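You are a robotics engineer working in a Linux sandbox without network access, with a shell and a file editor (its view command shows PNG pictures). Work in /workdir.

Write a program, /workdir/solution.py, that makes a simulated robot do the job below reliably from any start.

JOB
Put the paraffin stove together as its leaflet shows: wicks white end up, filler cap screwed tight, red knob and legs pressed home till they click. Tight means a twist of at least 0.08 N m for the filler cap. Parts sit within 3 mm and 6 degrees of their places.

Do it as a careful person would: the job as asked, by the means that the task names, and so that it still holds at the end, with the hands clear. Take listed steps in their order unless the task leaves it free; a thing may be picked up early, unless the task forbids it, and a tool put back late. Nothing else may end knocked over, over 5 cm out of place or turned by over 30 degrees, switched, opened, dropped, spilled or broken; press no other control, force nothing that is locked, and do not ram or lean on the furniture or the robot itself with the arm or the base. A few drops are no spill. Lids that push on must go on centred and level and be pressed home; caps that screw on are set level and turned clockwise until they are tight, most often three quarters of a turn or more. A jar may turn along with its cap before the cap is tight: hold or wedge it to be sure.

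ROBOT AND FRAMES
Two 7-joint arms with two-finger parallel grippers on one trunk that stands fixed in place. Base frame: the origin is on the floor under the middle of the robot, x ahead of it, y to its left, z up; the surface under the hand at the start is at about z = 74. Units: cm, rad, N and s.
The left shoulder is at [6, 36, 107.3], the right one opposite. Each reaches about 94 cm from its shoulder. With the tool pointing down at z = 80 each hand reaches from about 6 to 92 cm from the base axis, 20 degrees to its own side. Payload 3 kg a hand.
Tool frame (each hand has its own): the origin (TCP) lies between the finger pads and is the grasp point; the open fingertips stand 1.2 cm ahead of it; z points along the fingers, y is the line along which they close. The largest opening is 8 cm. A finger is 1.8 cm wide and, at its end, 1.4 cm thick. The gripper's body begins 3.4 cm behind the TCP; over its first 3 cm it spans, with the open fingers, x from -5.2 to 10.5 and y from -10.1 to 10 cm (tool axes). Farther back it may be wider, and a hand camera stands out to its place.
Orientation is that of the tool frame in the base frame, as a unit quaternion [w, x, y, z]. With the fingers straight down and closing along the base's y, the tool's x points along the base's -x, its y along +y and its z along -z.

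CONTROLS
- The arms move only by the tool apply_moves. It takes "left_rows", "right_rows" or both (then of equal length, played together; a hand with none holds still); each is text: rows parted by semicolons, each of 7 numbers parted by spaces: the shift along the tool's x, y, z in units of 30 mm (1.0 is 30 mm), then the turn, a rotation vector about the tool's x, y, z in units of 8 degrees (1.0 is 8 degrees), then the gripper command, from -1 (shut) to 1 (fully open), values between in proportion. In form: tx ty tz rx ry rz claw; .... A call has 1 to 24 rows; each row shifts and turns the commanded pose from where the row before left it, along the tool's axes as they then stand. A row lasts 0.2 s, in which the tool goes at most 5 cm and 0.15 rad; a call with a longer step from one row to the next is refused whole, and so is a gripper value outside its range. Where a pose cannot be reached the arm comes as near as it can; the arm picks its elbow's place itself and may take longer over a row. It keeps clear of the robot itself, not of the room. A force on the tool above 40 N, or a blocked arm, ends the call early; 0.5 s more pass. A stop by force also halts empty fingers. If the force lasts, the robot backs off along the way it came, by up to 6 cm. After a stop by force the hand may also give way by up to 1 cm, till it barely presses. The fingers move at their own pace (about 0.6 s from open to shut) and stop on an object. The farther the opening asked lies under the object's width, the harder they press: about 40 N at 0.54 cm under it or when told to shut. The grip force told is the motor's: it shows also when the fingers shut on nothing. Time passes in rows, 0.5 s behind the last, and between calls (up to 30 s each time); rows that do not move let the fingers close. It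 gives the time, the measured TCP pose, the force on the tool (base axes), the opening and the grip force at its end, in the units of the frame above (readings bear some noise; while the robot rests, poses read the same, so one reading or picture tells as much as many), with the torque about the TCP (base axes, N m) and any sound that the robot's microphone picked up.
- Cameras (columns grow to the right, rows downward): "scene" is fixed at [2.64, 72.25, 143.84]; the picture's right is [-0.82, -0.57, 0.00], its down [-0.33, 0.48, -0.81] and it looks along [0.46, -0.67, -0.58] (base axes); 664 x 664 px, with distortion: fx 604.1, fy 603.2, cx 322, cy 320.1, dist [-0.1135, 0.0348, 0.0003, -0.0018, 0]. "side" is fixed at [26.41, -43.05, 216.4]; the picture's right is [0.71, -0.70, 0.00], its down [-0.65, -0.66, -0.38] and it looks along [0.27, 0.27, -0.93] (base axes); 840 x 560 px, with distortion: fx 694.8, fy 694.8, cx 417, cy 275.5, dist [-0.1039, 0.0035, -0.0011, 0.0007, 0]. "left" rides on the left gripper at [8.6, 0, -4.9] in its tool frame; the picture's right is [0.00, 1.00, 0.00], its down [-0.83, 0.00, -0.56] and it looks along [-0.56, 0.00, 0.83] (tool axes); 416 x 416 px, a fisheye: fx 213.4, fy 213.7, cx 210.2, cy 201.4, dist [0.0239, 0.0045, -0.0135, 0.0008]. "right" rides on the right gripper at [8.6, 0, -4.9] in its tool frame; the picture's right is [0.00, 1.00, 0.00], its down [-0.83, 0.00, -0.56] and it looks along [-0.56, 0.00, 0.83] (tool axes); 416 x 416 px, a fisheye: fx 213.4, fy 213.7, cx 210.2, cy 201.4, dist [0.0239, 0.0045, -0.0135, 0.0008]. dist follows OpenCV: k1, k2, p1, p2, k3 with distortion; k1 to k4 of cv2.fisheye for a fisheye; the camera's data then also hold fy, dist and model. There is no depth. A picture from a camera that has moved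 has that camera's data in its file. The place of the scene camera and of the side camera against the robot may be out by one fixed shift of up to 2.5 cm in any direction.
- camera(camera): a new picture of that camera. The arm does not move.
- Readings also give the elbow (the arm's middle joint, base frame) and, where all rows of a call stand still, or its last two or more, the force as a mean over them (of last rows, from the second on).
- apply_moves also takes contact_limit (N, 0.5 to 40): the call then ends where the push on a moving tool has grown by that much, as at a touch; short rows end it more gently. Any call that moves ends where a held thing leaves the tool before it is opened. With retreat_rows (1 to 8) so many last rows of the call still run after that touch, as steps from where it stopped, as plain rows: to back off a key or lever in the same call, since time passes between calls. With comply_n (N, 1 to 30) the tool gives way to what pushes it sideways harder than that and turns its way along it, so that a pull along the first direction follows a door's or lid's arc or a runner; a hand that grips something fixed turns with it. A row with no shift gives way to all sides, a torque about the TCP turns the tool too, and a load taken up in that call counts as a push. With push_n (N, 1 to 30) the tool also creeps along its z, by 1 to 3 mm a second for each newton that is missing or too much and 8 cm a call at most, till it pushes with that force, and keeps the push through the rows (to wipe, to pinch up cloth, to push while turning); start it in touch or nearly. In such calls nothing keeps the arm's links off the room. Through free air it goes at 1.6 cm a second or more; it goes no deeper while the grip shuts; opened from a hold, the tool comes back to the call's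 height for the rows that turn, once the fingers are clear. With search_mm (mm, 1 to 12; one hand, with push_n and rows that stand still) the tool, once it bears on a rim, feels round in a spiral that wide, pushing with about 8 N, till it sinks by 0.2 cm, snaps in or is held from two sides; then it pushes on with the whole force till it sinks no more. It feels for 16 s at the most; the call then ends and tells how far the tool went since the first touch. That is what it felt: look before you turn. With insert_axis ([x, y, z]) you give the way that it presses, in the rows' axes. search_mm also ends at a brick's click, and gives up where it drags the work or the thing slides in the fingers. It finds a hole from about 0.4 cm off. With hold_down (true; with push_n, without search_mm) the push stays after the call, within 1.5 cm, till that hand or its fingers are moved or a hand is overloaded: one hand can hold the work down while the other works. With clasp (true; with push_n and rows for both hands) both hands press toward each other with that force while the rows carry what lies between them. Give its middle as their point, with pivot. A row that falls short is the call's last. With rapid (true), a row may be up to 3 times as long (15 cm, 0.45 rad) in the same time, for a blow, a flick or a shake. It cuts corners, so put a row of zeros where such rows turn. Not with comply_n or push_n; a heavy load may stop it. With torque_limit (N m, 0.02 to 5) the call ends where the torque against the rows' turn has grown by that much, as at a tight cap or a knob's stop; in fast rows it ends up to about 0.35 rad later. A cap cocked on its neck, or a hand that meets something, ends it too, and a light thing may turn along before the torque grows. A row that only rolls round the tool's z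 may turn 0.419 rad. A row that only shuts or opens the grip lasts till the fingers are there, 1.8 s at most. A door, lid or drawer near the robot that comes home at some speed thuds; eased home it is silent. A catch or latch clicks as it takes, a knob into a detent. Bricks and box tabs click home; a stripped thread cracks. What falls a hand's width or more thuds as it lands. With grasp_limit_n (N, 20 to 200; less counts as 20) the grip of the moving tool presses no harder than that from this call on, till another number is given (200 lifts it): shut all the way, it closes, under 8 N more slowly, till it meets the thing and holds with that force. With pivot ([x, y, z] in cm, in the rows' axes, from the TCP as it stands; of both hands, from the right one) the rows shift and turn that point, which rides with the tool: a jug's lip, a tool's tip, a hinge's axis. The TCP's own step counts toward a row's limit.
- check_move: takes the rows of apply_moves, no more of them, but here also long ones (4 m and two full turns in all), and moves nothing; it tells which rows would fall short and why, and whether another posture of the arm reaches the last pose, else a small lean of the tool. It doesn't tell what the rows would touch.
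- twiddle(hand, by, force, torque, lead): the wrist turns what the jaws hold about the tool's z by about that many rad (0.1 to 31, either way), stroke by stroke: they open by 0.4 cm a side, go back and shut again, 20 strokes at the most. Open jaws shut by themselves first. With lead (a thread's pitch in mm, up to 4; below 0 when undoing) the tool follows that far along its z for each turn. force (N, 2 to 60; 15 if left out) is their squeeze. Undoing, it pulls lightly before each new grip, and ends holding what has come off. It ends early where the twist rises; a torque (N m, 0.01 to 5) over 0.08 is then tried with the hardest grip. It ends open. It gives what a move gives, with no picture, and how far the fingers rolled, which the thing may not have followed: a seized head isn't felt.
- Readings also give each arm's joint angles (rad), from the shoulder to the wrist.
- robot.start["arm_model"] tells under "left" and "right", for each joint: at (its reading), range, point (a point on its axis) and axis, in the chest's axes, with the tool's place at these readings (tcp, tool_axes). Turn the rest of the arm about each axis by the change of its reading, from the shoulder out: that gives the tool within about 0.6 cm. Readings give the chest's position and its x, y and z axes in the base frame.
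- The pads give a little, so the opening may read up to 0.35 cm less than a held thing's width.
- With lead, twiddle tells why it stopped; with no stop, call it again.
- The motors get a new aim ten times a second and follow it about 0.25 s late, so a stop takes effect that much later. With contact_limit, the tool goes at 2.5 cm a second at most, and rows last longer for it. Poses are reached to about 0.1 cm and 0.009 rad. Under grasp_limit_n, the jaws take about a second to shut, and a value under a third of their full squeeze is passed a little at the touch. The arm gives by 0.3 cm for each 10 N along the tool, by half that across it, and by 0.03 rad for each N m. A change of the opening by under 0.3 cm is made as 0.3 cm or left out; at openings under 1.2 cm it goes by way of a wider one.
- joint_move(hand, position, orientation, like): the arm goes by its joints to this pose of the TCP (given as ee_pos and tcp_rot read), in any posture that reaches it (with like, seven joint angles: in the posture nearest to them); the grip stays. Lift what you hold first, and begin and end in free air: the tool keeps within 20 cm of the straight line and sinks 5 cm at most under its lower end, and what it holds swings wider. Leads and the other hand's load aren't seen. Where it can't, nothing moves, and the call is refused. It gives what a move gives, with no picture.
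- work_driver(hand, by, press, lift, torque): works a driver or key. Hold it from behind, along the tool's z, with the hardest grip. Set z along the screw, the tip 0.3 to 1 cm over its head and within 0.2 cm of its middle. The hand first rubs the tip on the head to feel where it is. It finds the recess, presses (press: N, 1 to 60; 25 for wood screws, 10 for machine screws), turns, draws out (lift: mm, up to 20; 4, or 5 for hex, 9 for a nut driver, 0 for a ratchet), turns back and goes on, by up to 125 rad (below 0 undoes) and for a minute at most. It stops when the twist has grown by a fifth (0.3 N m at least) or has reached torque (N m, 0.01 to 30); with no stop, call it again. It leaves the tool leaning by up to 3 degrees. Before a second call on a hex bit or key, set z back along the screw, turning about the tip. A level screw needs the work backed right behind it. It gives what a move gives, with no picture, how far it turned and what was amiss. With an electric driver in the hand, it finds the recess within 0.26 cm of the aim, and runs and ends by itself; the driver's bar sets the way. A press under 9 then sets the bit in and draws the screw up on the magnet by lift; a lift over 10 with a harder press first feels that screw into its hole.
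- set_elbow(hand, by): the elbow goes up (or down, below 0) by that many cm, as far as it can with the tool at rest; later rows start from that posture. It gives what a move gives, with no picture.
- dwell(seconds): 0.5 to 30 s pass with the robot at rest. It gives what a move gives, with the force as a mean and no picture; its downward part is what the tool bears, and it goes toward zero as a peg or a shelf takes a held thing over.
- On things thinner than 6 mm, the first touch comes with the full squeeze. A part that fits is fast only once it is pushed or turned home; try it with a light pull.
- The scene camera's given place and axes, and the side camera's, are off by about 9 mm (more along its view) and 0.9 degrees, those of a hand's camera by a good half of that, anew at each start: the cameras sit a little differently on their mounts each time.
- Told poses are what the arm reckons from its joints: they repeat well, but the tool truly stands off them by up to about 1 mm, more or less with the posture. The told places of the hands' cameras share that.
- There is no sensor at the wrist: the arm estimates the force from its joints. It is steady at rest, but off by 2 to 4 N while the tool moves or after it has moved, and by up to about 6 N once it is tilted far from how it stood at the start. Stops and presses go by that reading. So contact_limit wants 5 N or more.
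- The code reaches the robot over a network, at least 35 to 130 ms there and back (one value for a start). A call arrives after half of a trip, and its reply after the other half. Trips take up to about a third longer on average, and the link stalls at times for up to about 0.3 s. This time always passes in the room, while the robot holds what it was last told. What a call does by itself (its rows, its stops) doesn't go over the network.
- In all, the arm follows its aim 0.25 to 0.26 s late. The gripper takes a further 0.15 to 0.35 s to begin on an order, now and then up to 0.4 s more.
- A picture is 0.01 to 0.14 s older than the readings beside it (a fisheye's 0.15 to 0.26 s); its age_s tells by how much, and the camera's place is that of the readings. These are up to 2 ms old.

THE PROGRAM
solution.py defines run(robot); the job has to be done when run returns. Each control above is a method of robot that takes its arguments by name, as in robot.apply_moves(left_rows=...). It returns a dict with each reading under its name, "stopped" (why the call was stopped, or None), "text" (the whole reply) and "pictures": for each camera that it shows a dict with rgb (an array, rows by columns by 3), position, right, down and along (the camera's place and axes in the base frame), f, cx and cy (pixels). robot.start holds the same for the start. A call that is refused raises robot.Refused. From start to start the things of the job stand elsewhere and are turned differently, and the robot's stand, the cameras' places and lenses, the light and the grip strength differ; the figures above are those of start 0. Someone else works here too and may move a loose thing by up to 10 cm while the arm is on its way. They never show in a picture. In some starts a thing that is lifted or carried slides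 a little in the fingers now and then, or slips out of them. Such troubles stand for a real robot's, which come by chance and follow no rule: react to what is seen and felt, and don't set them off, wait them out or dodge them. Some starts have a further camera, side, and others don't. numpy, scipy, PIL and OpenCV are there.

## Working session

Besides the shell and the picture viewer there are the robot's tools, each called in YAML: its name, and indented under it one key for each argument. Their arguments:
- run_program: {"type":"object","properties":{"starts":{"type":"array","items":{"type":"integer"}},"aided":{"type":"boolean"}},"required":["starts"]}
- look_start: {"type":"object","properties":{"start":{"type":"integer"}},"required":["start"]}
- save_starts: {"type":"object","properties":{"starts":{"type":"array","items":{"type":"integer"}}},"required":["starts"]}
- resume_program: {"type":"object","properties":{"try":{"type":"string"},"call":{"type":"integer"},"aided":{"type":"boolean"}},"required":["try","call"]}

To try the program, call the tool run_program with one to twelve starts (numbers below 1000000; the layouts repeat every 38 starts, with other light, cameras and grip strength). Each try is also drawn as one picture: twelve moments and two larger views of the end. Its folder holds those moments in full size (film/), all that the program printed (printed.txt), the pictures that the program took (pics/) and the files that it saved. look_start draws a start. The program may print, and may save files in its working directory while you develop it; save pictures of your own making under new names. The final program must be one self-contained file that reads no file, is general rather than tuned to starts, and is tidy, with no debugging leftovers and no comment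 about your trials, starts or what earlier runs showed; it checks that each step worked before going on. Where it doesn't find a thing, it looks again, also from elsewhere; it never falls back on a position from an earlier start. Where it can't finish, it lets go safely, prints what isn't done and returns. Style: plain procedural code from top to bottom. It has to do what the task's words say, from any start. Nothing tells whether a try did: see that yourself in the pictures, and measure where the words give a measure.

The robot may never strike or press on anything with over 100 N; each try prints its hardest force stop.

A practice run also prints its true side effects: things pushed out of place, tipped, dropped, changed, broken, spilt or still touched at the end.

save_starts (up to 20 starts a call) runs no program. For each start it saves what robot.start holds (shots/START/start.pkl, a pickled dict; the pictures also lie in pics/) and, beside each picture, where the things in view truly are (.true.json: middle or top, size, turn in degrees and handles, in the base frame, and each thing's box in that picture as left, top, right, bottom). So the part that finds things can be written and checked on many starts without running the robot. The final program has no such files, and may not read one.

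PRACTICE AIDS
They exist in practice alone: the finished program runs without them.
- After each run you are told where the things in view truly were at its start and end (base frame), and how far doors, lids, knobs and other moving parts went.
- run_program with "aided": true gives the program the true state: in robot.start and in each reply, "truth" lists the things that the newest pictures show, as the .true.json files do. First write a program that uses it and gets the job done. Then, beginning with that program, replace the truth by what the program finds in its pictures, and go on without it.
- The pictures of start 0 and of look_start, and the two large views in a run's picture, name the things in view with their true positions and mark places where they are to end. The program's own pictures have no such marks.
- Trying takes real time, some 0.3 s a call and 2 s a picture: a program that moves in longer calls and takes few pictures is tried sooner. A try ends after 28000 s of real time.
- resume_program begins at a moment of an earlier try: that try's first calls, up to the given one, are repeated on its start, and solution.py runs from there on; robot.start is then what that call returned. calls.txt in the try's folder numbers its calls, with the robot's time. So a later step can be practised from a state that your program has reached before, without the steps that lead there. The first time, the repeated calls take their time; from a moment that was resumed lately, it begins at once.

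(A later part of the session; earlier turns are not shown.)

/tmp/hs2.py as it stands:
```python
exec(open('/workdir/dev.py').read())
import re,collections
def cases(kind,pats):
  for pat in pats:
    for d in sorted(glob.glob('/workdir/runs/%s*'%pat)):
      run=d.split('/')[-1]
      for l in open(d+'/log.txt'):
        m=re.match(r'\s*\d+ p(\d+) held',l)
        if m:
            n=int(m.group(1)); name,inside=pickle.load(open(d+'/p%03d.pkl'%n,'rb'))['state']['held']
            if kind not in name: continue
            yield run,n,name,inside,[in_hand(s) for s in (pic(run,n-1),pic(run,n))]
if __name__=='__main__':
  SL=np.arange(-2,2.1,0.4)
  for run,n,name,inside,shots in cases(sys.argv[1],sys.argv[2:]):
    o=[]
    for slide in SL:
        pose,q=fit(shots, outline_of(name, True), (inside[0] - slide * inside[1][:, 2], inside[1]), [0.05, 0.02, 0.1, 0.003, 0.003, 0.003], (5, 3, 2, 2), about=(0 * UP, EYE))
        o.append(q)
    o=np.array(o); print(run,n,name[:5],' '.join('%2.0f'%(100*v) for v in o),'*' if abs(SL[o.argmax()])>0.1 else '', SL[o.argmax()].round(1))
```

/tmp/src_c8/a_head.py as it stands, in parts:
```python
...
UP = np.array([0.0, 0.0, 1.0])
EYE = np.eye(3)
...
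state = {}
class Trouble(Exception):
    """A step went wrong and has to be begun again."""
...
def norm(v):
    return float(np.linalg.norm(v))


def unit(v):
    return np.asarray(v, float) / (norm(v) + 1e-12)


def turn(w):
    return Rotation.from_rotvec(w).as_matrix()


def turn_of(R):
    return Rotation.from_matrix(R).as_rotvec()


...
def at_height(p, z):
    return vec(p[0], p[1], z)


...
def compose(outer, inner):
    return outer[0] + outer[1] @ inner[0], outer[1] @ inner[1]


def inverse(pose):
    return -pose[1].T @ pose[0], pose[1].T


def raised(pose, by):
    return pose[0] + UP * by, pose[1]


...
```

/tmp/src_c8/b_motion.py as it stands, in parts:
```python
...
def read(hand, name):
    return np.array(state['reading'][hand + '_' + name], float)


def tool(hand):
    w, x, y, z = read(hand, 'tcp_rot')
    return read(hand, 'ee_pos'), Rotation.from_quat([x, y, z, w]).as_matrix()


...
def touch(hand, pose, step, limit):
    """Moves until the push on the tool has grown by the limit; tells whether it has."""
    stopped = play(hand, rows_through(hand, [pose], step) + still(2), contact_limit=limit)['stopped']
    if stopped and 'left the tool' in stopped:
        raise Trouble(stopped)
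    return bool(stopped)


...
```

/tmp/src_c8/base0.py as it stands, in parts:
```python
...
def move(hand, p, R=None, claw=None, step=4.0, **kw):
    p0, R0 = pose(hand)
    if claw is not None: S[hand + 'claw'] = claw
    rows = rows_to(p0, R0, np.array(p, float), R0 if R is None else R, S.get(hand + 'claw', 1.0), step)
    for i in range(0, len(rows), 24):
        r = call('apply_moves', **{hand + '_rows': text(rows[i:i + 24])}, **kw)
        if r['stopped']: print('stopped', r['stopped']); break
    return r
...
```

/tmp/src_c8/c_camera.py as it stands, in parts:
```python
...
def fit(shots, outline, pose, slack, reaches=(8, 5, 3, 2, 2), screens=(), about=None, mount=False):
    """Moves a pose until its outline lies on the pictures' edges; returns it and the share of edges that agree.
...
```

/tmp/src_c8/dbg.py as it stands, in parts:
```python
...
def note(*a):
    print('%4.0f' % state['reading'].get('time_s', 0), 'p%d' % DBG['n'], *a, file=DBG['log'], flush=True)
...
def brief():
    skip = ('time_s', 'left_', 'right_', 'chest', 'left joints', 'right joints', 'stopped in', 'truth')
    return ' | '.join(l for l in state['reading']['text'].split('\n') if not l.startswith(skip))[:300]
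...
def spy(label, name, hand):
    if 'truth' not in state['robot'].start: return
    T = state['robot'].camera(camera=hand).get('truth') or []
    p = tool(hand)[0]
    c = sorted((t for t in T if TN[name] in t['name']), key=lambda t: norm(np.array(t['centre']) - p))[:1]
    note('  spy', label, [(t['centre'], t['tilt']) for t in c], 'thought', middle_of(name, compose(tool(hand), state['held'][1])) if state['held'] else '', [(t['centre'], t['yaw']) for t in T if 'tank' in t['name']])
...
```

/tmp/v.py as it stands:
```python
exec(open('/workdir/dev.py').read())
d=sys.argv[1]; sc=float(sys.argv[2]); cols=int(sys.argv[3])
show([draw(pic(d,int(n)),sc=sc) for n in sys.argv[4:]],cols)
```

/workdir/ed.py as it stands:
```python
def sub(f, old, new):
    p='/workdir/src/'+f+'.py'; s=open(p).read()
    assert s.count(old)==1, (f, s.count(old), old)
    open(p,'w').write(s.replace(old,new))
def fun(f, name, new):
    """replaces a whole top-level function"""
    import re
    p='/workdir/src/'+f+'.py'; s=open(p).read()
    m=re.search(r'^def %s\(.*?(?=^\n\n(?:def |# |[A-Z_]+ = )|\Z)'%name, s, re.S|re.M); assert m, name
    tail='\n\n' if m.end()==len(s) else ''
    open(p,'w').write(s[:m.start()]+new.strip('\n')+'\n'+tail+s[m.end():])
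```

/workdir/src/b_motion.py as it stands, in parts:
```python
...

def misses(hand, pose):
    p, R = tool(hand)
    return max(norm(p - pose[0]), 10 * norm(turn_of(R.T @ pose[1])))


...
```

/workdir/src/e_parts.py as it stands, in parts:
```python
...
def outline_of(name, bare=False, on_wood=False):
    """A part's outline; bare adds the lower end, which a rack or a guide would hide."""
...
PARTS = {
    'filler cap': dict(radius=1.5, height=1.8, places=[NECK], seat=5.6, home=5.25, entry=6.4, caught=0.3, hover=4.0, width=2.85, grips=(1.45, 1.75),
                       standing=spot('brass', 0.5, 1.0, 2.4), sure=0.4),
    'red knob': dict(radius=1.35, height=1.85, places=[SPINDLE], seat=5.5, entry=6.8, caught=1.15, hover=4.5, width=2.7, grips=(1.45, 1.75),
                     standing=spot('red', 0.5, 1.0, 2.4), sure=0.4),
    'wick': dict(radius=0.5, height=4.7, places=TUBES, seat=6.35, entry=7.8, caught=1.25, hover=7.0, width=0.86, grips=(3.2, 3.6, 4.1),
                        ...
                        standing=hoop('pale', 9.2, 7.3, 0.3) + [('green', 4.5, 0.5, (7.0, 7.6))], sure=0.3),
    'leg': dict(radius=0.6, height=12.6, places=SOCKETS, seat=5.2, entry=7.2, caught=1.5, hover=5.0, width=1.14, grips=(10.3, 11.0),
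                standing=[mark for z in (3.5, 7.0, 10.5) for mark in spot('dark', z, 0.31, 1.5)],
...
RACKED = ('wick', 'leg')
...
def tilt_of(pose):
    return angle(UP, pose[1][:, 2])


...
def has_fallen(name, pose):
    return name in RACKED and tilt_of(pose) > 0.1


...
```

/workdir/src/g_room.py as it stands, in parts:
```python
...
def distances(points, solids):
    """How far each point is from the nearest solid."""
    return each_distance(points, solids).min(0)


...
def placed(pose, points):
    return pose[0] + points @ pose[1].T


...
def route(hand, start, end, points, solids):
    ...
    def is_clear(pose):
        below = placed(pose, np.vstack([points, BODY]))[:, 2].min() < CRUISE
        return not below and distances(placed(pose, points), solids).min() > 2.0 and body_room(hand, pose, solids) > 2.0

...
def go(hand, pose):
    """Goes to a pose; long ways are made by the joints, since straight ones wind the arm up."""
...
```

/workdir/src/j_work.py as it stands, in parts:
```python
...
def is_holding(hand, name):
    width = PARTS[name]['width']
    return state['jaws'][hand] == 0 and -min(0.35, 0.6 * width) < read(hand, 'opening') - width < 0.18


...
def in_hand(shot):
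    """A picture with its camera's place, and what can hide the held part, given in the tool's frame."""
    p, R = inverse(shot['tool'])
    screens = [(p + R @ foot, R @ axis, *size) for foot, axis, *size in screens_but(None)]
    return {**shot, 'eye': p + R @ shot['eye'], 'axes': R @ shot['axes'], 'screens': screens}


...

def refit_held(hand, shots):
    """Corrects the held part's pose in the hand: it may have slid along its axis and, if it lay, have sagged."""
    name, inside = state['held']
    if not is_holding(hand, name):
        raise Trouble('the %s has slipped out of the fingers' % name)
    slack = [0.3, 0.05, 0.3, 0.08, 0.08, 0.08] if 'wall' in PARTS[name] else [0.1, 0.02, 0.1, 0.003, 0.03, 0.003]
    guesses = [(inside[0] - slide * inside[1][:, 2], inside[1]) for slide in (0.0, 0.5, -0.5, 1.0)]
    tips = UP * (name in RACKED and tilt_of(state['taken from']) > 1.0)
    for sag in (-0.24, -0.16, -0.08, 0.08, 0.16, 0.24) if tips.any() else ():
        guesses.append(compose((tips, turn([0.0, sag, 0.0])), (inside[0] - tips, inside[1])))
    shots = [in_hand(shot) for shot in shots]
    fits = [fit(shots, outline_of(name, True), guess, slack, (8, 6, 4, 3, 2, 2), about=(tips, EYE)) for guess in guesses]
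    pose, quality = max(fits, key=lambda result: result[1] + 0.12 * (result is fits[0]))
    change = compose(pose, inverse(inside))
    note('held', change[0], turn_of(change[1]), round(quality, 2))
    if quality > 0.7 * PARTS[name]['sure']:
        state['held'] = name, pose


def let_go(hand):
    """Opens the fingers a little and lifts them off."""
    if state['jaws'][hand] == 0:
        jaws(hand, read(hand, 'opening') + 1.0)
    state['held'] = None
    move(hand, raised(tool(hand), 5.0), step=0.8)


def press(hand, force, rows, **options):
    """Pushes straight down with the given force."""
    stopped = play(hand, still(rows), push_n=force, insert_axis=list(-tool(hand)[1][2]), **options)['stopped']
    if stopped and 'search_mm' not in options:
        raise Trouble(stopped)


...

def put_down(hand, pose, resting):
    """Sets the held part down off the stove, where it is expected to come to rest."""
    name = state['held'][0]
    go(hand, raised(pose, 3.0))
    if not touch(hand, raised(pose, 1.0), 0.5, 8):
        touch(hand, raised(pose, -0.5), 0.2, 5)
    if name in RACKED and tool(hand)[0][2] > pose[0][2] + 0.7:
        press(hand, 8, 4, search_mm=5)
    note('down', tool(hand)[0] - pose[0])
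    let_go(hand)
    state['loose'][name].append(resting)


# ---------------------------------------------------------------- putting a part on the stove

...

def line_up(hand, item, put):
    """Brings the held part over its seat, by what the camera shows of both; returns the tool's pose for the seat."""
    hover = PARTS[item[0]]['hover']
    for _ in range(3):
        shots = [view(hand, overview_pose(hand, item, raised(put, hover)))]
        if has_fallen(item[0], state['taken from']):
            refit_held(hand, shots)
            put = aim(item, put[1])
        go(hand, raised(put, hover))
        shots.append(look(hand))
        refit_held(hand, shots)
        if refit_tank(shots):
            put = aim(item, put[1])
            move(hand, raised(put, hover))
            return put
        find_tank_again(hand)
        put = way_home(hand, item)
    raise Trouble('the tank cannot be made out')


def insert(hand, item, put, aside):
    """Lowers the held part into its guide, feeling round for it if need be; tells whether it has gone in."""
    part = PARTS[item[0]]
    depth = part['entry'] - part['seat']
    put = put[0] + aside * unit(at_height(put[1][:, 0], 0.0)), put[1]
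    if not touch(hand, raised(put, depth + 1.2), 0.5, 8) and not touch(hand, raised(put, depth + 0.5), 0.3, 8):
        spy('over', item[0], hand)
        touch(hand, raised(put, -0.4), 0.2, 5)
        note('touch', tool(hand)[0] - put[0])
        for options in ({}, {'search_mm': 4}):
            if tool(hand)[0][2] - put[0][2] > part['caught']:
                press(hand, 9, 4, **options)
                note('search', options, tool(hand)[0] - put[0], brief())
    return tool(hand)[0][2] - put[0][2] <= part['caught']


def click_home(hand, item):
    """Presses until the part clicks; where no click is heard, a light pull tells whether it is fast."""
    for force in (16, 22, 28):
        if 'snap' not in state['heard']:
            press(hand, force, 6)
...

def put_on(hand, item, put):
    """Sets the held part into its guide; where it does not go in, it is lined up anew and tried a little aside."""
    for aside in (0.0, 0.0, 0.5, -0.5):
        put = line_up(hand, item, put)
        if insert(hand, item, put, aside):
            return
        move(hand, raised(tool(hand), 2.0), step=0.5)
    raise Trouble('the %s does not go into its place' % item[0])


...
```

View /workdir/pics/v.png

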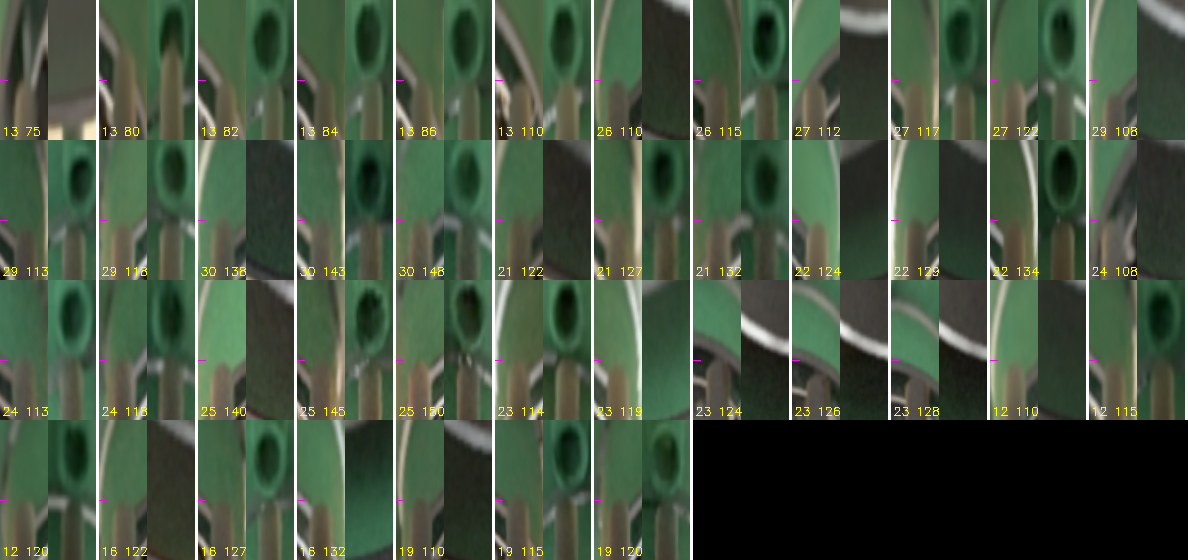

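```bash
cd /workdir && python3 /tmp/hs2.py wick 043 037_start2 021_start20 | awk '{print}' | awk '$NF!="-0.0" || NR%6==0'; python3 /tmp/hs2.py inner 043 037 035 | tail -8;  python3 /tmp/hs2.py 'p' 043 037 035 | tail -14
```

```text
043_start13 11 wick 26 41 12 14 66 80 80 16 11 12 14 * 0.4
043_start13 16 wick 17 13 44 15 20 63 63 32 29 27 21 * 0.4
043_start13 36 wick 26 48 24 25 58 72 20 31 31 19 32  -0.0
043_start13 46 wick 26 44 37 13 60 55 20 22 26 16 13 * -0.4
037_start26 44 wick  8 22 21 11 14 68 75 23 26 25 20 * 0.4
037_start26 54 wick  9 11 21 10 53 72 82 21 30 32 22 * 0.4
037_start26 59 wick 19 54 41 28 23 62 48 23 41 17 26  -0.0
037_start27 48 wick 18 23 31  9 18 69 69 20 19 17 15 * 0.4
037_start27 53 wick 16 21 37 21 18 70 61 18 22 26 19  -0.0
037_start27 83 wick 27 14 29 20 10 65 26 17 16 22 22  -0.0
037_start29 49 wick 37 49 23 26 17 71 76 25 29 35 31 * 0.4
037_start29 54 wick 30 27 21 25 14 63 69 37 31 33 34 * 0.4
037_start29 69 wick 27 20 21 19 23 73 78 24 30 32 23 * 0.4
037_start29 79 wick 23 23 37 21  8 69 72 32 28 27 30 * 0.4
021_start20 71 wick 47 27 19  6 17 80 74 23 21 26 22  -0.0
021_start20 76 wick 18 39 10 24 15 57 75 56 40 22 25 * 0.4
021_start20 86 wick 10 56 18 41  9 35 43 49 26 34 37 * -1.6
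037_start26 89 inner  8 11 17 13 52 52 40 11  7  8  7 * -0.4
037_start27 91 inner 41 51 41 39 54 54 40 23 31 24 31 * -0.4
037_start29 87 inner 28 41 30 33 47 50 23 14 24 16 24  -0.0
037_start30 117 inner 43 55 43 36 63 64 45 33 38 36 40  -0.0
035_start21 87 inner 45 50 48 42 61 62 41 32 37 34 41  -0.0
035_start22 103 inner 13  6  4  6 45 47 36  5  8  7  3  -0.0
035_start24 87 inner 37 57 29 36 42 52 40 27 37 28 38 * -1.6
035_start25 91 inner 43 51 40 40 66 66 46 29 40 29 36  -0.0
037_start27 130 pan s 12 16 18 23 64 64 62 22 21 16 16 * -0.4
037_start29 26 fille 33 39 21 18 85 90 85  4 11 26 18  -0.0
037_start29 126 pan s 22  8  8 10 73 74 74  8  7 10  4 * 0.4
037_start30 56 fille 22 33 36 26 73 90 86 19 15 16 18  -0.0
037_start30 156 pan s 19 11  8  9 73 74 74  9 10 11  5 * 0.4
035_start13 26 fille 40 39 27 27 95 95 96  8 17 21 19 * 0.4
035_start21 26 fille 32 29 15 18 91 93 91 13 13 26 27  -0.0
035_start21 140 pan s 17 10 12 11 67 67 66 13  7  7  7 * -0.4
035_start22 26 fille 45 30 32 22 96 99 93  8 17 14 18  -0.0
035_start22 156 pan s 13 17 16 19 75 74 73 21 19 17 13 * -0.4
035_start24 26 fille 37 44 24 22 85 94 91 22 16 28 28  -0.0
035_start24 126 pan s 18 15 15 18 59 59 58 20 15 17 16  -0.0
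035_start25 30 fille 38 40 24 29 94 95 95 18 16 27 21 * 0.4
035_start25 158 pan s 24 17 17 20 64 65 65 25 19 18 16 * 0.4
```

```bash
cd /workdir && cat > /tmp/e.py <<'EOF'
exec(open('/workdir/ed.py').read())
sub('e_parts', "grips=(10.3, 11.0)", "grips=(9.7, 10.3, 11.0)")
sub('g_room', "distances(placed(pose, points), solids).min() > 2.0", "distances(placed(pose, points), solids).min() > 2.7")
fun('j_work', 'refit_held', '''def refit_held(hand, shots, knocked=False):
    """Corrects the held part's pose in the hand: it may have slid along its axis and, if it lay or was knocked, have turned."""
    name, inside = state['held']
    if not is_holding(hand, name):
        raise Trouble('the %s has slipped out of the fingers' % name)
    slack = [0.3, 0.05, 0.3, 0.08, 0.08, 0.08] if 'wall' in PARTS[name] else [0.1, 0.02, 0.1, 0.003, 0.03, 0.003]
    if name == 'leg' and not knocked and not has_fallen(name, state['taken from']):
        slack[4] = 0.002
    guesses = [(inside[0] - slide * inside[1][:, 2], inside[1]) for slide in (0.0, -0.5, 0.5, 1.0, 1.5, 2.0)]
    tips = UP * (name in RACKED and tilt_of(state['taken from']) > 1.0)
    for sag in (-0.24, -0.16, -0.08, 0.08, 0.16, 0.24) if tips.any() else ():
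        guesses.append(compose((tips, turn([0.0, sag, 0.0])), (inside[0] - tips, inside[1])))
    shots = [in_hand(shot) for shot in shots]
    fits = [fit(shots, outline_of(name, True), guess, slack, (8, 6, 4, 3, 2, 2), about=(tips, EYE)) for guess in guesses]
    pose, quality = max(fits, key=lambda result: result[1] + 0.12 * (result is fits[0]))
    change = compose(pose, inverse(inside))
    note('held', change[0], turn_of(change[1]), round(quality, 2))
    if quality > 0.7 * PARTS[name]['sure']:
        state['held'] = name, pose
''')
sub('j_work', "def line_up(hand, item, put):", "def line_up(hand, item, put, knocked):")
sub('j_work', "        refit_held(hand, shots)\n        if refit_tank", "        refit_held(hand, shots, knocked)\n        if refit_tank")
fun('j_work', 'put_on', '''def put_on(hand, item, put):
    """Sets the held part into its guide; where it does not go in, it is lined up anew and tried a little aside."""
    for attempt, aside in enumerate((0.0, 0.0, 0.5, -0.5)):
        put = line_up(hand, item, put, attempt > 0)
        if insert(hand, item, put, aside):
            return
        move(hand, raised(tool(hand), 3.0), step=0.5)
    raise Trouble('the %s does not go into its place' % item[0])
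''')
fun('j_work', 'insert', '''def insert(hand, item, put, aside):
    """Lowers the held part into its guide, feeling round for it if need be; tells whether it has gone in.

    A leg may hang lower in the fingers than it seems to, and then only its click tells.
    """
    part, is_leg = PARTS[item[0]], item[0] == 'leg'
    depth = part['entry'] - part['seat']
    put = put[0] + aside * unit(at_height(put[1][:, 0], 0.0)), put[1]
    if not touch(hand, raised(put, depth + 1.2), 0.5, 8) and not touch(hand, raised(put, depth + 0.5), 0.3, 8):
        spy('over', item[0], hand)
        touch(hand, raised(put, -0.4), 0.2, 5)
    note('touch', tool(hand)[0] - put[0])
    if above(hand, put) > depth + (2.8 if is_leg else 0.6):
        return False
    for force, options in [(20 if is_leg else 9, {}), (9, {'search_mm': 4})] + [(22, {})] * is_leg:
        if above(hand, put) > part['caught'] and 'snap' not in state['heard']:
            press(hand, force, 6, **options)
            note('search', options, tool(hand)[0] - put[0], brief())
    return above(hand, put) <= part['caught'] or 'snap' in state['heard']
''')
fun('j_work', 'put_down', '''def put_down(hand, pose, resting):
    """Sets the held part down off the stove, where it is expected to come to rest."""
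    name = state['held'][0]
    go(hand, raised(pose, 3.0))
    if not touch(hand, raised(pose, 1.0), 0.5, 8) or above(hand, pose) > 1.0:
        touch(hand, raised(pose, -0.5), 0.2, 5)
    if any(norm(resting[0] - hole) < 1.0 for _, hole in state['racks']) and above(hand, pose) > 0.7:
        press(hand, 8, 4, search_mm=5)
        if above(hand, pose) > PARTS[name]['rack'][2] - 0.3:
            raise Trouble('the %s does not go back into its rack' % name)
    note('down', tool(hand)[0] - pose[0])
    let_go(hand)
    state['loose'][name].append(resting)
''')
sub('b_motion', '''def misses(hand, pose):''', '''def above(hand, pose):
    return tool(hand)[0][2] - pose[0][2]


def misses(hand, pose):''')
EOF
python3 /tmp/e.py && grep -n "above" src/[a-z]_*.py | grep -v '"""' | cut -c1-170
```

```text
src/a_head.py:24:# Places on the tank: radius, bearing in degrees and height above its foot.
src/b_motion.py:107:def above(hand, pose):
src/c_camera.py:111:# A mark is (kind of surface, height above the board, weight, shape); a shape is a ring's radii or a box's bounds.
src/c_camera.py:119:def from_above(shots, name, points):
src/c_camera.py:144:    plans = {(name, z): from_above(shots, name, points + UP * (BOARD + z)) for name, z in {m[:2] for m in marks}}
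src/d_tank.py:98:def view_pose(target, yaw, ahead, above, lean=(0.0, 0.0)):
src/d_tank.py:101:    return target - R[:, 0] * ahead - R[:, 2] * above, R
src/e_parts.py:79:# seat, entry: the height of its lower end above the tank's foot when it is home and when it meets its guide;
src/i_look.py:35:        shots = [view(hand, view_pose(at_height(middle, BOARD + 7.0), yaw + 0.15 * round_, ahead, above, (0.0, lean)))
src/i_look.py:36:                 for yaw, ahead, above, lean in views]
src/j_work.py:110:    if not touch(hand, raised(pose, 1.0), 0.5, 8) or above(hand, pose) > 1.0:
src/j_work.py:112:    if any(norm(resting[0] - hole) < 1.0 for _, hole in state['racks']) and above(hand, pose) > 0.7:
src/j_work.py:114:        if above(hand, pose) > PARTS[name]['rack'][2] - 0.3:
src/j_work.py:203:    if above(hand, put) > depth + (2.8 if is_leg else 0.6):
src/j_work.py:206:        if above(hand, put) > part['caught'] and 'snap' not in state['heard']:
src/j_work.py:209:    return above(hand, put) <= part['caught'] or 'snap' in state['heard']
```

```bash
cd /workdir && sed -i 's/above(hand, /height_over(hand, /g' src/j_work.py src/b_motion.py && cat > /tmp/e.py <<'EOF'
exec(open('/workdir/ed.py').read())
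sub('j_work', '''    if not touch(hand, raised(pose, 1.0), 0.5, 8) or height_over(hand, pose) > 1.0:
        touch(hand, raised(pose, -0.5), 0.2, 5)''', '''    touch(hand, raised(pose, 1.0), 0.5, 8)
    touch(hand, raised(pose, -0.5), 0.2, 5)''')
sub('j_work', "[(20 if is_leg else 9, {}), (9, {'search_mm': 4})] + [(22, {})] * is_leg", "[(9, {}), (9, {'search_mm': 4})] + [(22, {})] * is_leg")
EOF
python3 /tmp/e.py; rm resume.txt; ./build.sh dbg; cat reg.py; python3 reg.py 035 2>&1 | tail -30
```

```text
# offline planner regression: reg.py RUN_PREFIX...
exec(open('/workdir/dev.py').read()); fake_robot()
def note(*a): pass
for d in sum((sorted(glob.glob('runs/%s*'%a)) for a in sys.argv[1:]),[]):
    cp(d[5:],0); state['tried']=[]; out=[]
    for item in [(name, k) for name in PARTS for k in range(len(PARTS[name]['places']))]:
        name=item[0]
        if not state['loose'][name]: out.append(name+' MISSING'); continue
        src=sorted(state['loose'][name],key=lambda p:round(norm(p[0]-state['tank'][0])))[0]
        f=plans(name,src,home_of(item),True) if not (name in SQUAT and tilt_of(src)>.1) else []
        if f: out.append('%.1f'%f[0][0])
        else:
            o=plan_rest(item,src); out.append('%s:rest%.1f'%(name[:5],o[0][0][0]) if o else name+' NONE')
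        state['loose'][name]=[p for p in state['loose'][name] if p is not src]; state['done'].add(item)
        if name=='filler cap':
            out.append('T%d'%sum(len(ways_to_hold(h,name,home_of(item),grip_of((0,0),z,0,0),open_gap(name),room(),(0,STROKE/2,STROKE))) for h in SIDE for z in (1.8,2.0)))
    print(d[5:],*out,flush=True)
035_start13 1.4 T4 5.8 2.2 0.7 2.3 0.7 2.3 0.7 2.5 2.1 0.7 0.6 0.6 1.8 1.8 1.6 0.7
035_start21 1.2 T4 2.1 0.6 0.7 0.6 0.8 0.7 0.8 0.7 0.9 0.6 1.4 0.7 1.1 1.1 1.3 0.8
035_start22 0.7 T4 1.7 0.7 0.8 0.6 0.7 0.7 0.7 0.7 0.7 0.7 0.6 0.6 1.3 1.1 1.1 0.8
035_start24 2.6 T4 3.6 0.7 0.6 0.6 0.6 0.7 0.7 0.7 1.9 0.6 0.8 0.7 1.3 1.2 1.3 0.9
035_start25 fille:rest5.1 T4 0.9 0.6 0.7 0.6 0.7 0.7 0.7 1.0 1.9 0.7 0.7 0.6 1.1 1.2 1.3 0.8
```

run_program:
  starts: [31,33,34,35,36,37]
  aided: true

```text
start 31: the program ran to its end; ended at 1293 s after 655 calls; force stops 0; side effects: none; picture: runs/044_start31/film.png
truly, at the start (base frame, cm): stove tank middle [55.1, -5.2, 79.1], turned -93.0 degrees; wick middle [45.3, -22.3, 77.5], turned -93.0 degrees; wick middle [45.1, -26.3, 77.5], turned -93.0 degrees; wick middle [44.9, -30.3, 77.5], turned -93.0 degrees; wick middle [44.7, -34.3, 77.5], turned -93.0 degrees; wick middle [50.3, -22.5, 77.5], turned -93.0 degrees; wick middle [50.1, -26.5, 77.5], turned -93.0 degrees; wick middle [49.9, -30.5, 77.5], turned -93.0 degrees; heat shield middle [64.1, -46.0, 80.0], turned -150.0 degrees; wick middle [49.7, -34.5, 77.5], turned -93.0 degrees; inner flame sleeve middle [41.4, -45.2, 79.5], turned -46.0 degrees; outer flame sleeve middle [77.7, 3.2, 79.0], turned -77.0 degrees; pan support middle [61.9, 29.4, 76.6], turned 93.0 degrees; stove leg middle [48.3, 28.6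, 81.5], turned -93.0 degrees; stove leg middle [48.0, 23.2, 81.5], turned -93.0 degrees; filler cap middle [44.0, 27.7, 76.1], turned 102.0 degrees
truly, at the end (base frame, cm): stove tank middle [55.1, -5.3, 79.1], turned -93.0 degrees; wick middle [56.8, -1.7, 83.9], turned -73.0 degrees; wick middle [51.6, -3.6, 83.9], turned -65.0 degrees; wick middle [53.4, -8.7, 83.9], turned 22.0 degrees; wick middle [58.8, -3.9, 83.9], turned -69.0 degrees; wick middle [53.8, -1.6, 83.9], turned -110.0 degrees; heat shield middle [55.1, -5.3, 86.3], turned -111.0 degrees; wick middle [51.4, -6.5, 83.9], turned -11.0 degrees; inner flame sleeve middle [55.2, -5.2, 85.9], turned -2.0 degrees; outer flame sleeve middle [55.1, -5.2, 85.7], turned -65.0 degrees; pan support middle [55.1, -5.2, 92.9], turned 27.0 degrees; stove leg middle [60.1, 2.5, 86.7], turned -151.0 degrees; stove leg middle [59.3, -13.5, 86.7], turned -105.0 degrees; filler cap middle [48.1, -12.7, 81.4], turned 4.0 degrees; stove leg middle [45.9, -4.8, 86.7], turned -63.0 degrees; red knob middle [49.0, 2.9, 81.8], turned -65.0 degrees
Trying again: the leg has slipped out of the fingers
The stove is put together.

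start 33: the program ran to its end; ended at 1426 s after 695 calls; force stops 0; side effects: none; picture: runs/044_start33/film.png
truly, at the start (base frame, cm): stove tank middle [51.7, -0.8, 79.1], turned -93.0 degrees; wick middle [41.7, -17.8, 77.5], turned -93.0 degrees; wick middle [41.5, -21.8, 77.5], turned -93.0 degrees; wick middle [41.3, -25.8, 77.5], turned -93.0 degrees; wick middle [41.1, -29.8, 77.5], turned -93.0 degrees; wick middle [46.7, -18.1, 77.5], turned -93.0 degrees; wick middle [46.5, -22.1, 77.5], turned -93.0 degrees; wick middle [46.3, -26.1, 77.5], turned -93.0 degrees; heat shield middle [61.8, -42.9, 80.0], turned 64.0 degrees; wick middle [46.1, -30.1, 77.5], turned -93.0 degrees; inner flame sleeve middle [38.2, -40.4, 79.5], turned 137.0 degrees; outer flame sleeve middle [69.5, -23.2, 79.3], turned 64.0 degrees; pan support middle [61.7, 32.3, 76.6], turned 88.0 degrees; stove leg middle [45.1, 33.1, 81.5], turned -93.0 degrees; stove leg middle [44.8, 27.6, 81.5], turned -93.0 degrees; filler cap middle [38.4, 15.6, 75.5], turned -64.0 degrees
truly, at the end (base frame, cm): stove tank middle [51.7, -0.9, 79.1], turned -93.0 degrees; wick middle [53.4, 2.6, 83.9], turned -80.0 degrees; wick middle [48.2, 0.8, 83.9], turned -77.0 degrees; wick middle [50.0, -4.4, 83.9], turned -30.0 degrees; wick middle [55.4, 0.4, 83.9], turned -71.0 degrees; wick middle [50.5, 2.8, 83.9], turned -30.0 degrees; heat shield middle [51.7, -0.9, 86.3], turned 95.0 degrees; wick middle [48.1, -2.1, 83.9], turned -23.0 degrees; inner flame sleeve middle [51.8, -0.9, 85.9], turned -162.0 degrees; outer flame sleeve middle [51.8, -0.9, 85.7], turned 82.0 degrees; pan support middle [51.7, -0.9, 92.9], turned 27.0 degrees; stove leg middle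 [56.8, 6.8, 86.7], turned -155.0 degrees; stove leg middle [55.8, -9.1, 86.7], turned -111.0 degrees; filler cap middle [44.7, -8.3, 81.4], turned -24.0 degrees; stove leg middle [42.5, -0.3, 86.7], turned -61.0 degrees; red knob middle [45.6, 7.3, 81.8], turned -151.0 degrees
The stove is put together.

start 34: the program ran to its end; ended at 1316 s after 663 calls; force stops 0; side effects: none; picture: runs/044_start34/film.png
truly, at the start (base frame, cm): stove tank middle [66.8, 7.2, 79.1], turned -88.0 degrees; wick middle [58.5, -10.6, 77.5], turned -88.0 degrees; wick middle [58.7, -14.6, 77.5], turned -88.0 degrees; wick middle [58.8, -18.6, 77.5], turned -88.0 degrees; wick middle [59.0, -22.6, 77.5], turned -88.0 degrees; wick middle [63.5, -10.4, 77.5], turned -88.0 degrees; wick middle [63.7, -14.4, 77.5], turned -88.0 degrees; wick middle [63.8, -18.4, 77.5], turned -88.0 degrees; heat shield middle [76.0, -32.1, 80.0], turned 159.0 degrees; wick middle [64.0, -22.4, 77.5], turned -88.0 degrees; inner flame sleeve middle [56.7, -31.3, 79.5], turned -111.0 degrees; outer flame sleeve middle [85.5, -11.9, 79.3], turned -86.0 degrees; pan support middle [81.5, 40.2, 76.6], turned 51.0 degrees; stove leg middle [57.0, 40.3, 81.5], turned -88.0 degrees; stove leg middle [57.2, 34.8, 81.5], turned -88.0 degrees; filler cap middle [63.6, 34.6, 76.1], turned 91.0 degrees
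truly, at the end (base frame, cm): stove tank middle [66.9, 7.2, 79.1], turned -88.0 degrees; wick middle [70.5, 5.8, 83.9], turned -33.0 degrees; wick middle [68.3, 10.8, 83.9], turned -78.0 degrees; wick middle [63.2, 8.5, 83.9], turned -56.0 degrees; wick middle [65.5, 3.5, 83.9], turned 27.0 degrees; wick middle [68.5, 3.7, 83.9], turned -77.0 degrees; wick middle [70.4, 8.8, 83.9], turned -106.0 degrees; wick middle [65.2, 10.7, 83.9], turned -136.0 degrees; heat shield middle [66.8, 7.2, 86.3], turned -179.0 degrees; wick middle [63.3, 5.5, 83.9], turned -4.0 degrees; inner flame sleeve middle [66.9, 7.2, 85.9], turned -77.0 degrees; outer flame sleeve middle [66.9, 7.2, 85.7], turned -105.0 degrees; pan support middle [66.9, 7.2, 92.9], turned 32.0 degrees; stove leg middle [71.2, 15.3, 86.7], turned -140.0 degrees; stove leg middle [71.7, -0.6, 86.7], turned -104.0 degrees; filler cap middle [60.6, -0.8, 81.3], turned -33.0 degrees
The stove is put together.

start 35: the program ran to its end; ended at 1239 s after 628 calls; force stops 0; side effects: none; picture: runs/044_start35/film.png
truly, at the start (base frame, cm): stove tank middle [49.7, 6.1, 79.1], turned -90.0 degrees; wick middle [40.7, -11.4, 77.5], turned -90.0 degrees; wick middle [40.7, -15.4, 77.5], turned -90.0 degrees; wick middle [40.6, -19.4, 77.5], turned -90.0 degrees; wick middle [40.6, -23.4, 77.5], turned -90.0 degrees; wick middle [45.7, -11.4, 77.5], turned -90.0 degrees; wick middle [45.7, -15.4, 77.5], turned -90.0 degrees; wick middle [45.6, -19.4, 77.5], turned -90.0 degrees; heat shield middle [62.1, -38.8, 79.7], turned 3.0 degrees; wick middle [45.6, -23.4, 77.5], turned -90.0 degrees; inner flame sleeve middle [40.0, -29.3, 79.5], turned -31.0 degrees; outer flame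 sleeve middle [69.1, -18.1, 79.3], turned -144.0 degrees; pan support middle [65.3, 32.9, 76.6], turned 99.0 degrees; stove leg middle [41.4, 39.6, 81.5], turned -90.0 degrees; stove leg middle [41.3, 34.1, 81.5], turned -90.0 degrees; filler cap middle [48.6, 21.4, 76.1], turned 166.0 degrees
truly, at the end (base frame, cm): stove tank middle [49.8, 6.0, 79.1], turned -90.0 degrees; wick middle [51.3, 9.6, 83.9], turned -51.0 degrees; wick middle [46.2, 7.5, 83.9], turned -75.0 degrees; wick middle [48.3, 2.4, 83.9], turned -5.0 degrees; wick middle [53.4, 7.5, 83.9], turned -73.0 degrees; wick middle [48.3, 9.6, 83.9], turned -34.0 degrees; heat shield middle [49.8, 6.0, 86.3], turned 43.0 degrees; wick middle [46.2, 4.5, 83.9], turned -101.0 degrees; inner flame sleeve middle [49.9, 6.0, 85.9], turned 11.0 degrees; outer flame sleeve middle [49.8, 6.0, 85.7], turned -130.0 degrees; pan support middle [49.8, 6.0, 92.9], turned 30.0 degrees; stove leg middle [54.4, 14.0, 86.7], turned -148.0 degrees; stove leg middle [54.4, -2.0, 86.7], turned -107.0 degrees; filler cap middle [43.3, -1.8, 81.4], turned 129.0 degrees; stove leg middle [40.6, 6.0, 86.7], turned -72.0 degrees; red knob middle [43.2, 13.8, 81.8], turned 128.0 degrees
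The stove is put together.

start 36: the program ran to its end; ended at 1572 s after 710 calls; force stops 0; side effects: none; picture: runs/044_start36/film.png
truly, at the start (base frame, cm): stove tank middle [52.9, -0.1, 79.1], turned -86.0 degrees; wick middle [45.0, -18.1, 77.5], turned -86.0 degrees; wick middle [45.3, -22.1, 77.5], turned -86.0 degrees; wick middle [45.5, -26.1, 77.5], turned -86.0 degrees; wick middle [45.8, -30.1, 77.5], turned -86.0 degrees; wick middle [50.0, -17.8, 77.5], turned -86.0 degrees; wick middle [50.3, -21.8, 77.5], turned -86.0 degrees; wick middle [50.5, -25.8, 77.5], turned -86.0 degrees; heat shield middle [67.8, -43.9, 79.8], turned 72.0 degrees; wick middle [50.8, -29.8, 77.5], turned -86.0 degrees; inner flame sleeve middle [45.1, -35.7, 79.5], turned 159.0 degrees; outer flame sleeve middle [59.7, -20.6, 79.3], turned 60.0 degrees; pan support middle [67.2, 29.3, 76.6], turned -159.0 degrees; stove leg middle [42.2, 32.8, 81.5], turned -86.0 degrees; stove leg middle [42.5, 27.3, 81.5], turned -86.0 degrees; filler cap middle [37.3, 19.2, 75.5], turned -64.0 degrees
truly, at the end (base frame, cm): stove tank middle [52.9, -0.1, 79.1], turned -86.0 degrees; wick middle [45.0, -18.1, 77.5], turned -86.0 degrees; wick middle [45.3, -22.1, 77.5], turned -86.0 degrees; wick middle [45.5, -26.1, 77.5], turned -86.0 degrees; wick middle [45.8, -30.1, 77.5], turned -86.0 degrees; wick middle [50.0, -17.8, 77.5], turned -86.0 degrees; wick middle [50.3, -21.8, 77.5], turned -86.0 degrees; wick middle [50.5, -25.8, 77.5], turned -86.0 degrees; heat shield middle [67.8, -43.9, 79.8], turned 72.0 degrees; wick middle [50.8, -29.8, 77.5], turned -86.0 degrees; inner flame sleeve middle [45.1, -35.7, 79.5], turned 159.0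 degrees; outer flame sleeve middle [59.7, -20.6, 79.3], turned 60.0 degrees; pan support middle [67.2, 29.3, 76.6], turned -159.0 degrees; stove leg middle [42.2, 32.8, 81.5], turned -86.0 degrees; stove leg middle [42.5, 27.3, 81.5], turned -86.0 degrees; filler cap middle [44.1, 1.9, 81.9], turned -104.0 degrees
Trying again: stopped in row 11 (left hand): the held thing left the tool; the commanded pose is now the measured one
Trying again: no filler cap was found
Trying again: no filler cap was found
Trying again: no filler cap was found
Trying again: no filler cap was found
Stopped: too many tries have failed
Not done: filler cap, red knob, wick, inner sleeve, outer sleeve, heat shield, leg, pan support

start 37: the program ran to its end; ended at 1400 s after 688 calls; force stops 0; side effects: none; picture: runs/044_start37/film.png
truly, at the start (base frame, cm): stove tank middle [60.4, -10.4, 79.1], turned -90.0 degrees; wick middle [51.3, -27.9, 77.5], turned -90.0 degrees; wick middle [51.3, -31.9, 77.5], turned -90.0 degrees; wick middle [51.3, -35.9, 77.5], turned -90.0 degrees; wick middle [51.3, -39.9, 77.5], turned -90.0 degrees; wick middle [56.3, -27.9, 77.5], turned -90.0 degrees; wick middle [56.3, -31.9, 77.5], turned -90.0 degrees; wick middle [56.3, -35.9, 77.5], turned -90.0 degrees; heat shield middle [76.2, -50.1, 79.7], turned 70.0 degrees; wick middle [56.3, -39.9, 77.5], turned -90.0 degrees; inner flame sleeve middle [50.5, -51.2, 79.5], turned -92.0 degrees; outer flame sleeve middle [82.6, -1.8, 79.0], turned -77.0 degrees; pan support middle [76.8, 20.2, 76.6], turned -176.0 degrees; stove leg middle [51.9, 23.1, 81.5], turned -90.0 degrees; stove leg middle [51.9, 17.6, 81.5], turned -90.0 degrees; filler cap middle [46.3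, 8.7, 75.5], turned 20.0 degrees
truly, at the end (base frame, cm): stove tank middle [60.4, -10.4, 79.1], turned -90.0 degrees; wick middle [64.0, -11.9, 83.9], turned -70.0 degrees; wick middle [61.9, -6.8, 83.9], turned -51.0 degrees; wick middle [56.8, -8.9, 83.9], turned -65.0 degrees; wick middle [58.9, -14.0, 83.9], turned -127.0 degrees; wick middle [61.8, -14.0, 83.9], turned -72.0 degrees; wick middle [64.0, -8.9, 83.9], turned -69.0 degrees; wick middle [58.9, -6.8, 83.9], turned -95.0 degrees; heat shield middle [60.3, -10.4, 86.3], turned 101.0 degrees; wick middle [56.7, -11.9, 83.9], turned -45.0 degrees; inner flame sleeve middle [60.5, -10.4, 85.9], turned -52.0 degrees; outer flame sleeve middle [60.4, -10.4, 85.7], turned -47.0 degrees; pan support middle [60.4, -10.5, 93.0], turned 150.0 degrees; stove leg middle [65.0, -2.4, 86.7], turned -138.0 degrees; stove leg middle [64.9, -18.4, 86.7], turned -73.0 degrees; filler cap middle [53.8, -18.2, 81.4], turned 46.0 degrees
Trying again: the pan support is not where it was
The stove is put together.
```

```bash
cd /workdir; grep -v "stock\|unwind" runs/044_start36/log.txt | cut -c1-200 | sed -n '4,32p'; python3 sm.py 044 8 | grep -v "^$" | cut -c1-200 | awk '/start36/{s=1} /start37/{s=0} !s'
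```

```text
  92 p20 checkpoint 0
 151 p23 PLAN ('rest', array([42.3 , 16.83, 75.2 ])) right cost 2.36 src [37.78 19.28 74.71] tilt 0.51 grip [0.04 0.   1.7 ] lean 0.15 yaws 0.46 1.40 stretch 52.9 58.9
 162 p24 pick filler cap [37.7  19.26 74.71] shift [-0.07 -0.02 -0.  ] 0.51
 169 p24 grip 2.91
 185 p24 down [-0.07  0.04 -0.1 ]
 216 p27 PLAN ('filler cap', 0) left cost 1.04 src [42.33 16.72 75.2 ] tilt 0.00 grip [0.   0.   1.45] lean 0.00 yaws -1.15 -1.85 stretch 33.8 51.7
 230 p28 pick filler cap [42.28 16.81 75.19] shift [-0.04  0.09 -0.  ] 0.92
 236 p28 grip 2.9
 241 p28 TROUBLE (('filler cap', 0),) stopped in row 11 (left hand): the held thing left the tool; the commanded pose is now the measured one 
 263 p31 tank [52.81 -0.13 75.17] shift [-0.04  0.   -0.04] 0.0047 0.59
 263 p31 home [-0.06  0.26  0.33] 0.002 0.21 0.0
 263 p31   spy end [([44.1, 1.9, 81.9], 90)] thought  [([52.9, -0.1, 79.1], -86.0)]
 268 p32 tank [52.82 -0.11 75.2 ] shift [0.02 0.02 0.02] -0.0036 0.61
 268 p32 home [0.05 0.11 0.6 ] 0.001 0.19 0.0
 268 p32   spy end [([44.1, 1.9, 81.9], 90)] thought  [([52.9, -0.1, 79.1], -86.0)]
 274 p33 tank [52.84 -0.11 75.18] shift [ 0.02  0.   -0.02] -0.0005 0.62
 274 p33 home [0.03 0.07 0.63] 0.0 0.16 0.0
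 274 p33   spy end [([44.1, 1.9, 81.9], 90)] thought  [([52.9, -0.1, 79.1], -86.0)]
 274 p33 NOTE stray [0.03 0.07 0.63] 0.0 [0.16, 0.16, 0.14]
 317 p43 tank [52.84 -0.13 75.22] shift [ 0.   -0.02  0.04] -0.0013 0.75
 317 p43 rod wick [ 50.78 -29.78  78.44] 3 [0.49, 0.47, 0.48]
 397 p56 tank [52.86 -0.15 75.2 ] shift [ 0.02 -0.02 -0.02] -0.0008 0.76
 397 p56 rod wick [ 45.79 -30.13  77.53] 0 [0.41, 0.47, 0.47]
 456 p66 tank [52.86 -0.14 75.22] shift [-0.01  0.01  0.02] 0.0006 0.79
 535 p79 tank [52.85 -0.13 75.22] shift [-0.01  0.01  0.  ] 0.0005 0.76
 571 p82 TROUBLE (('filler cap', 0),) no filler cap was found 
 583 p85 tank [52.83 -0.12 75.15] shift [-0.02  0.01 -0.07] 0.0057 0.59
 583 p85 home [-0.06  0.24  0.39] 0.002 0.22 0.0
 583 p85   spy end [([44.1, 1.9, 81.9], 90)] thought  [([52.9, -0.1, 79.1], -86.0)]
== 044_start31 done 17
  194 p28 filler: home [-0.03 0.1 -0.12] 0.02 0.79 0.0
  350 p33 tighte: tank [55.12 -5.28 75.21] shift [-0.05 -0.04 0.04] -0.0012 0.49
  1004 p103 heat s: held [-0.04 -0.01 0.41] [-0.02 0. -0.01] 0.78
  1012 p103 heat s: spy over [([54.9, -5.4, 88.1], 1)] thought [55.15 -5.21 87.66] [([55.1, -5.3, 79.1], -93.0)]
  1166 p118 leg: TROUBLE (('leg', 2),) the leg has slipped out of the fingers
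  1192 p123 leg: NOTE stray [-0.01 0.08 0.05] 0.007 [0.7, 0.67, 0.53]
== 044_start33 done 17
  155 p23 rest: PLAN ('rest', array([43.28, 17.27, 75.2 ])) right cost 2.59 src [38.79 15.62 74.7 ] tilt 0.51 grip [0.04 0. 1.7 ] lean 0.15 yaws 0.09 1.40 stretch 49.7 59.8
  271 p32 filler: home [-0. -0.06 -0.1 ] 0.006 0.85 0.0
  453 p41 tighte: end -1 0.0 0.087 0.21
  453 p41 tighte: end -1 1.85 0.14 0.0
  464 p42 tighte: end 1 0.0 0.132 0.0
  464 p42 tighte: end 1 1.85 0.109 0.25
  478 p42 rest: PLAN ('rest', array([43.12, 17.13, 75.2 ])) right cost 5.27 src [39.52 36.8 75.32] tilt 1.57 grip [0.24 0. 1.52] lean 1.30 yaws 0.02 2.97 stretch 69.7 54.1
  593 p49 red kn: search {'search_mm': 4} [-0.09 0.18 0.47] the left tool went since the first touch: [-0.07, 0.06, -0.82]
== 044_start34 done 17
  176 p28 filler: home [-0. -0.04 -0.09] 0.013 0.83 0.0
  355 p37 tighte: end -1 0.0 0.024 0.45
  355 p37 tighte: end -1 1.85 0.119 0.0
  364 p38 tighte: end 1 0.0 0.172 0.0
  364 p38 tighte: end 1 1.85 0.144 0.27
  364 p38 rest: PLAN ('rest', array([57.69, -4.27, 75.2 ])) left cost 8.53 src [50.39 42.75 75.32] tilt 1.57 grip [0.77 0. 1.66] lean 1.30 yaws 0.01 -2.09 stretch 32.3 61.2
== 044_start35 done 17
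  193 p28 filler: home [-0.03 0.03 -0.1 ] 0.013 0.78 0.0
  998 p106 heat s: spy over [([49.7, 5.9, 87.7], 1)] thought [49.94 5.99 87.68] [([49.8, 6.0, 79.1], -90.0)]
  1124 p118 leg: home [ 0.03 -0.03 0.26] 0.004 0.84 0.0
== 044_start37 done 17
  157 p23 rest: PLAN ('rest', array([50.92, 7.28, 75.2 ])) right cost 2.70 src [46.74 8.77 74.77] tilt 0.56 grip [0.04 0. 1.7 ] lean 0.15 yaws 0.11 1.40 stretch 47.7 56.9
  272 p32 filler: home [-0.03 -0.01 -0.05] 0.007 0.82 0.0
  1021 p105 heat s: pick heat shield [ 75.8 -49.59 75.07] shift [ 0.32 0.08 -0. ] 0.4
  1067 p110 leg: pick leg [51.79 18.33 75.2 ] shift [-0.1 0.71 0. ] 0.74
  1257 p128 pan su: pick pan support [77. 20.26 75.22] shift [0.21 0.05 0. ] 0.06
  1257 p128 pan su: TROUBLE (('pan support', 0),) the pan support is not where it was
  1275 p131 pan su: home [ 0.07 -0.04 0.04] 0.023 0.1 0.0
  1279 p132 pan su: home [ 0.06 -0.02 -0.02] 0.021 0.09 0.0
```

```bash
cd /workdir && python3 /tmp/v.py 044_start36 1 3 29 30 32; awk '$1>234 && $1<246' runs/044_start36/joints.txt | cut -c1-140; grep -n "pick pan\|stock pan" runs/044_start37/log.txt | cut -c1-160; grep "pick leg" runs/044_start37/log.txt; grep "stock leg" runs/044_start37/log.txt | head -2
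```

```text
236 left apply_moves 0.401 0.353 0.058 2.646 -0.117 0.140 -0.581 42.340 16.730 76.650 0.002 0.545 0.839 -0.001 23.010 28.300 134.100 
238 left apply_moves 0.370 0.248 0.094 2.672 -0.091 0.218 -0.600 42.330 16.740 79.600 0.002 0.545 0.839 -0.001 20.400 29.600 135.910 
241 left apply_moves 0.435 0.236 0.248 2.253 -0.096 0.670 -0.840 47.760 1.980 90.180 -0.004 0.714 0.700 0.000 18.890 27.800 136.200 
243 left apply_moves 0.435 0.234 0.248 2.257 -0.094 0.665 -0.840 47.740 1.990 90.160 -0.002 0.714 0.700 0.000 18.890 27.800 136.200 
245 left apply_moves 0.424 0.141 0.264 2.229 -0.054 0.782 -0.867 47.790 1.880 95.080 -0.002 0.714 0.700 0.000 16.410 29.010 137.520 
16:  96 p20 stock pan support [76.78, 20.21, 75.21] t0.00 q0.69 s0.49;
227:1244 p127 stock pan support [76.79, 20.21, 75.22] t0.00 q0.82 s0.55;
229:1257 p128 pick pan support [77.   20.26 75.22] shift [0.21 0.05 0.  ] 0.06
246:1329 p143 stock pan support [68.01, 17.05, 75.22] t0.00 q0.75 s0.48;
247:1347 p146 stock pan support [68.02, 17.05, 75.23] t0.00 q0.87 s0.42;
249:1359 p147 pick pan support [68.01 17.06 75.23] shift [-0.01  0.02  0.  ] 0.8
1067 p110 pick leg [51.79 18.33 75.2 ] shift [-0.1   0.71  0.  ] 0.74
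1129 p115 pick leg [51.88 23.14 75.2 ] shift [-0.01  0.01 -0.  ] 0.86
1183 p120 pick leg [51.9  28.64 75.2 ] shift [-0.02  0.02 -0.  ] 0.88
  96 p20 stock leg [51.89, 23.13, 75.2] t0.00 q0.84 s1.61; [79.89, 3.05, 75.2] t0.00 q0.32 s1.49;
```

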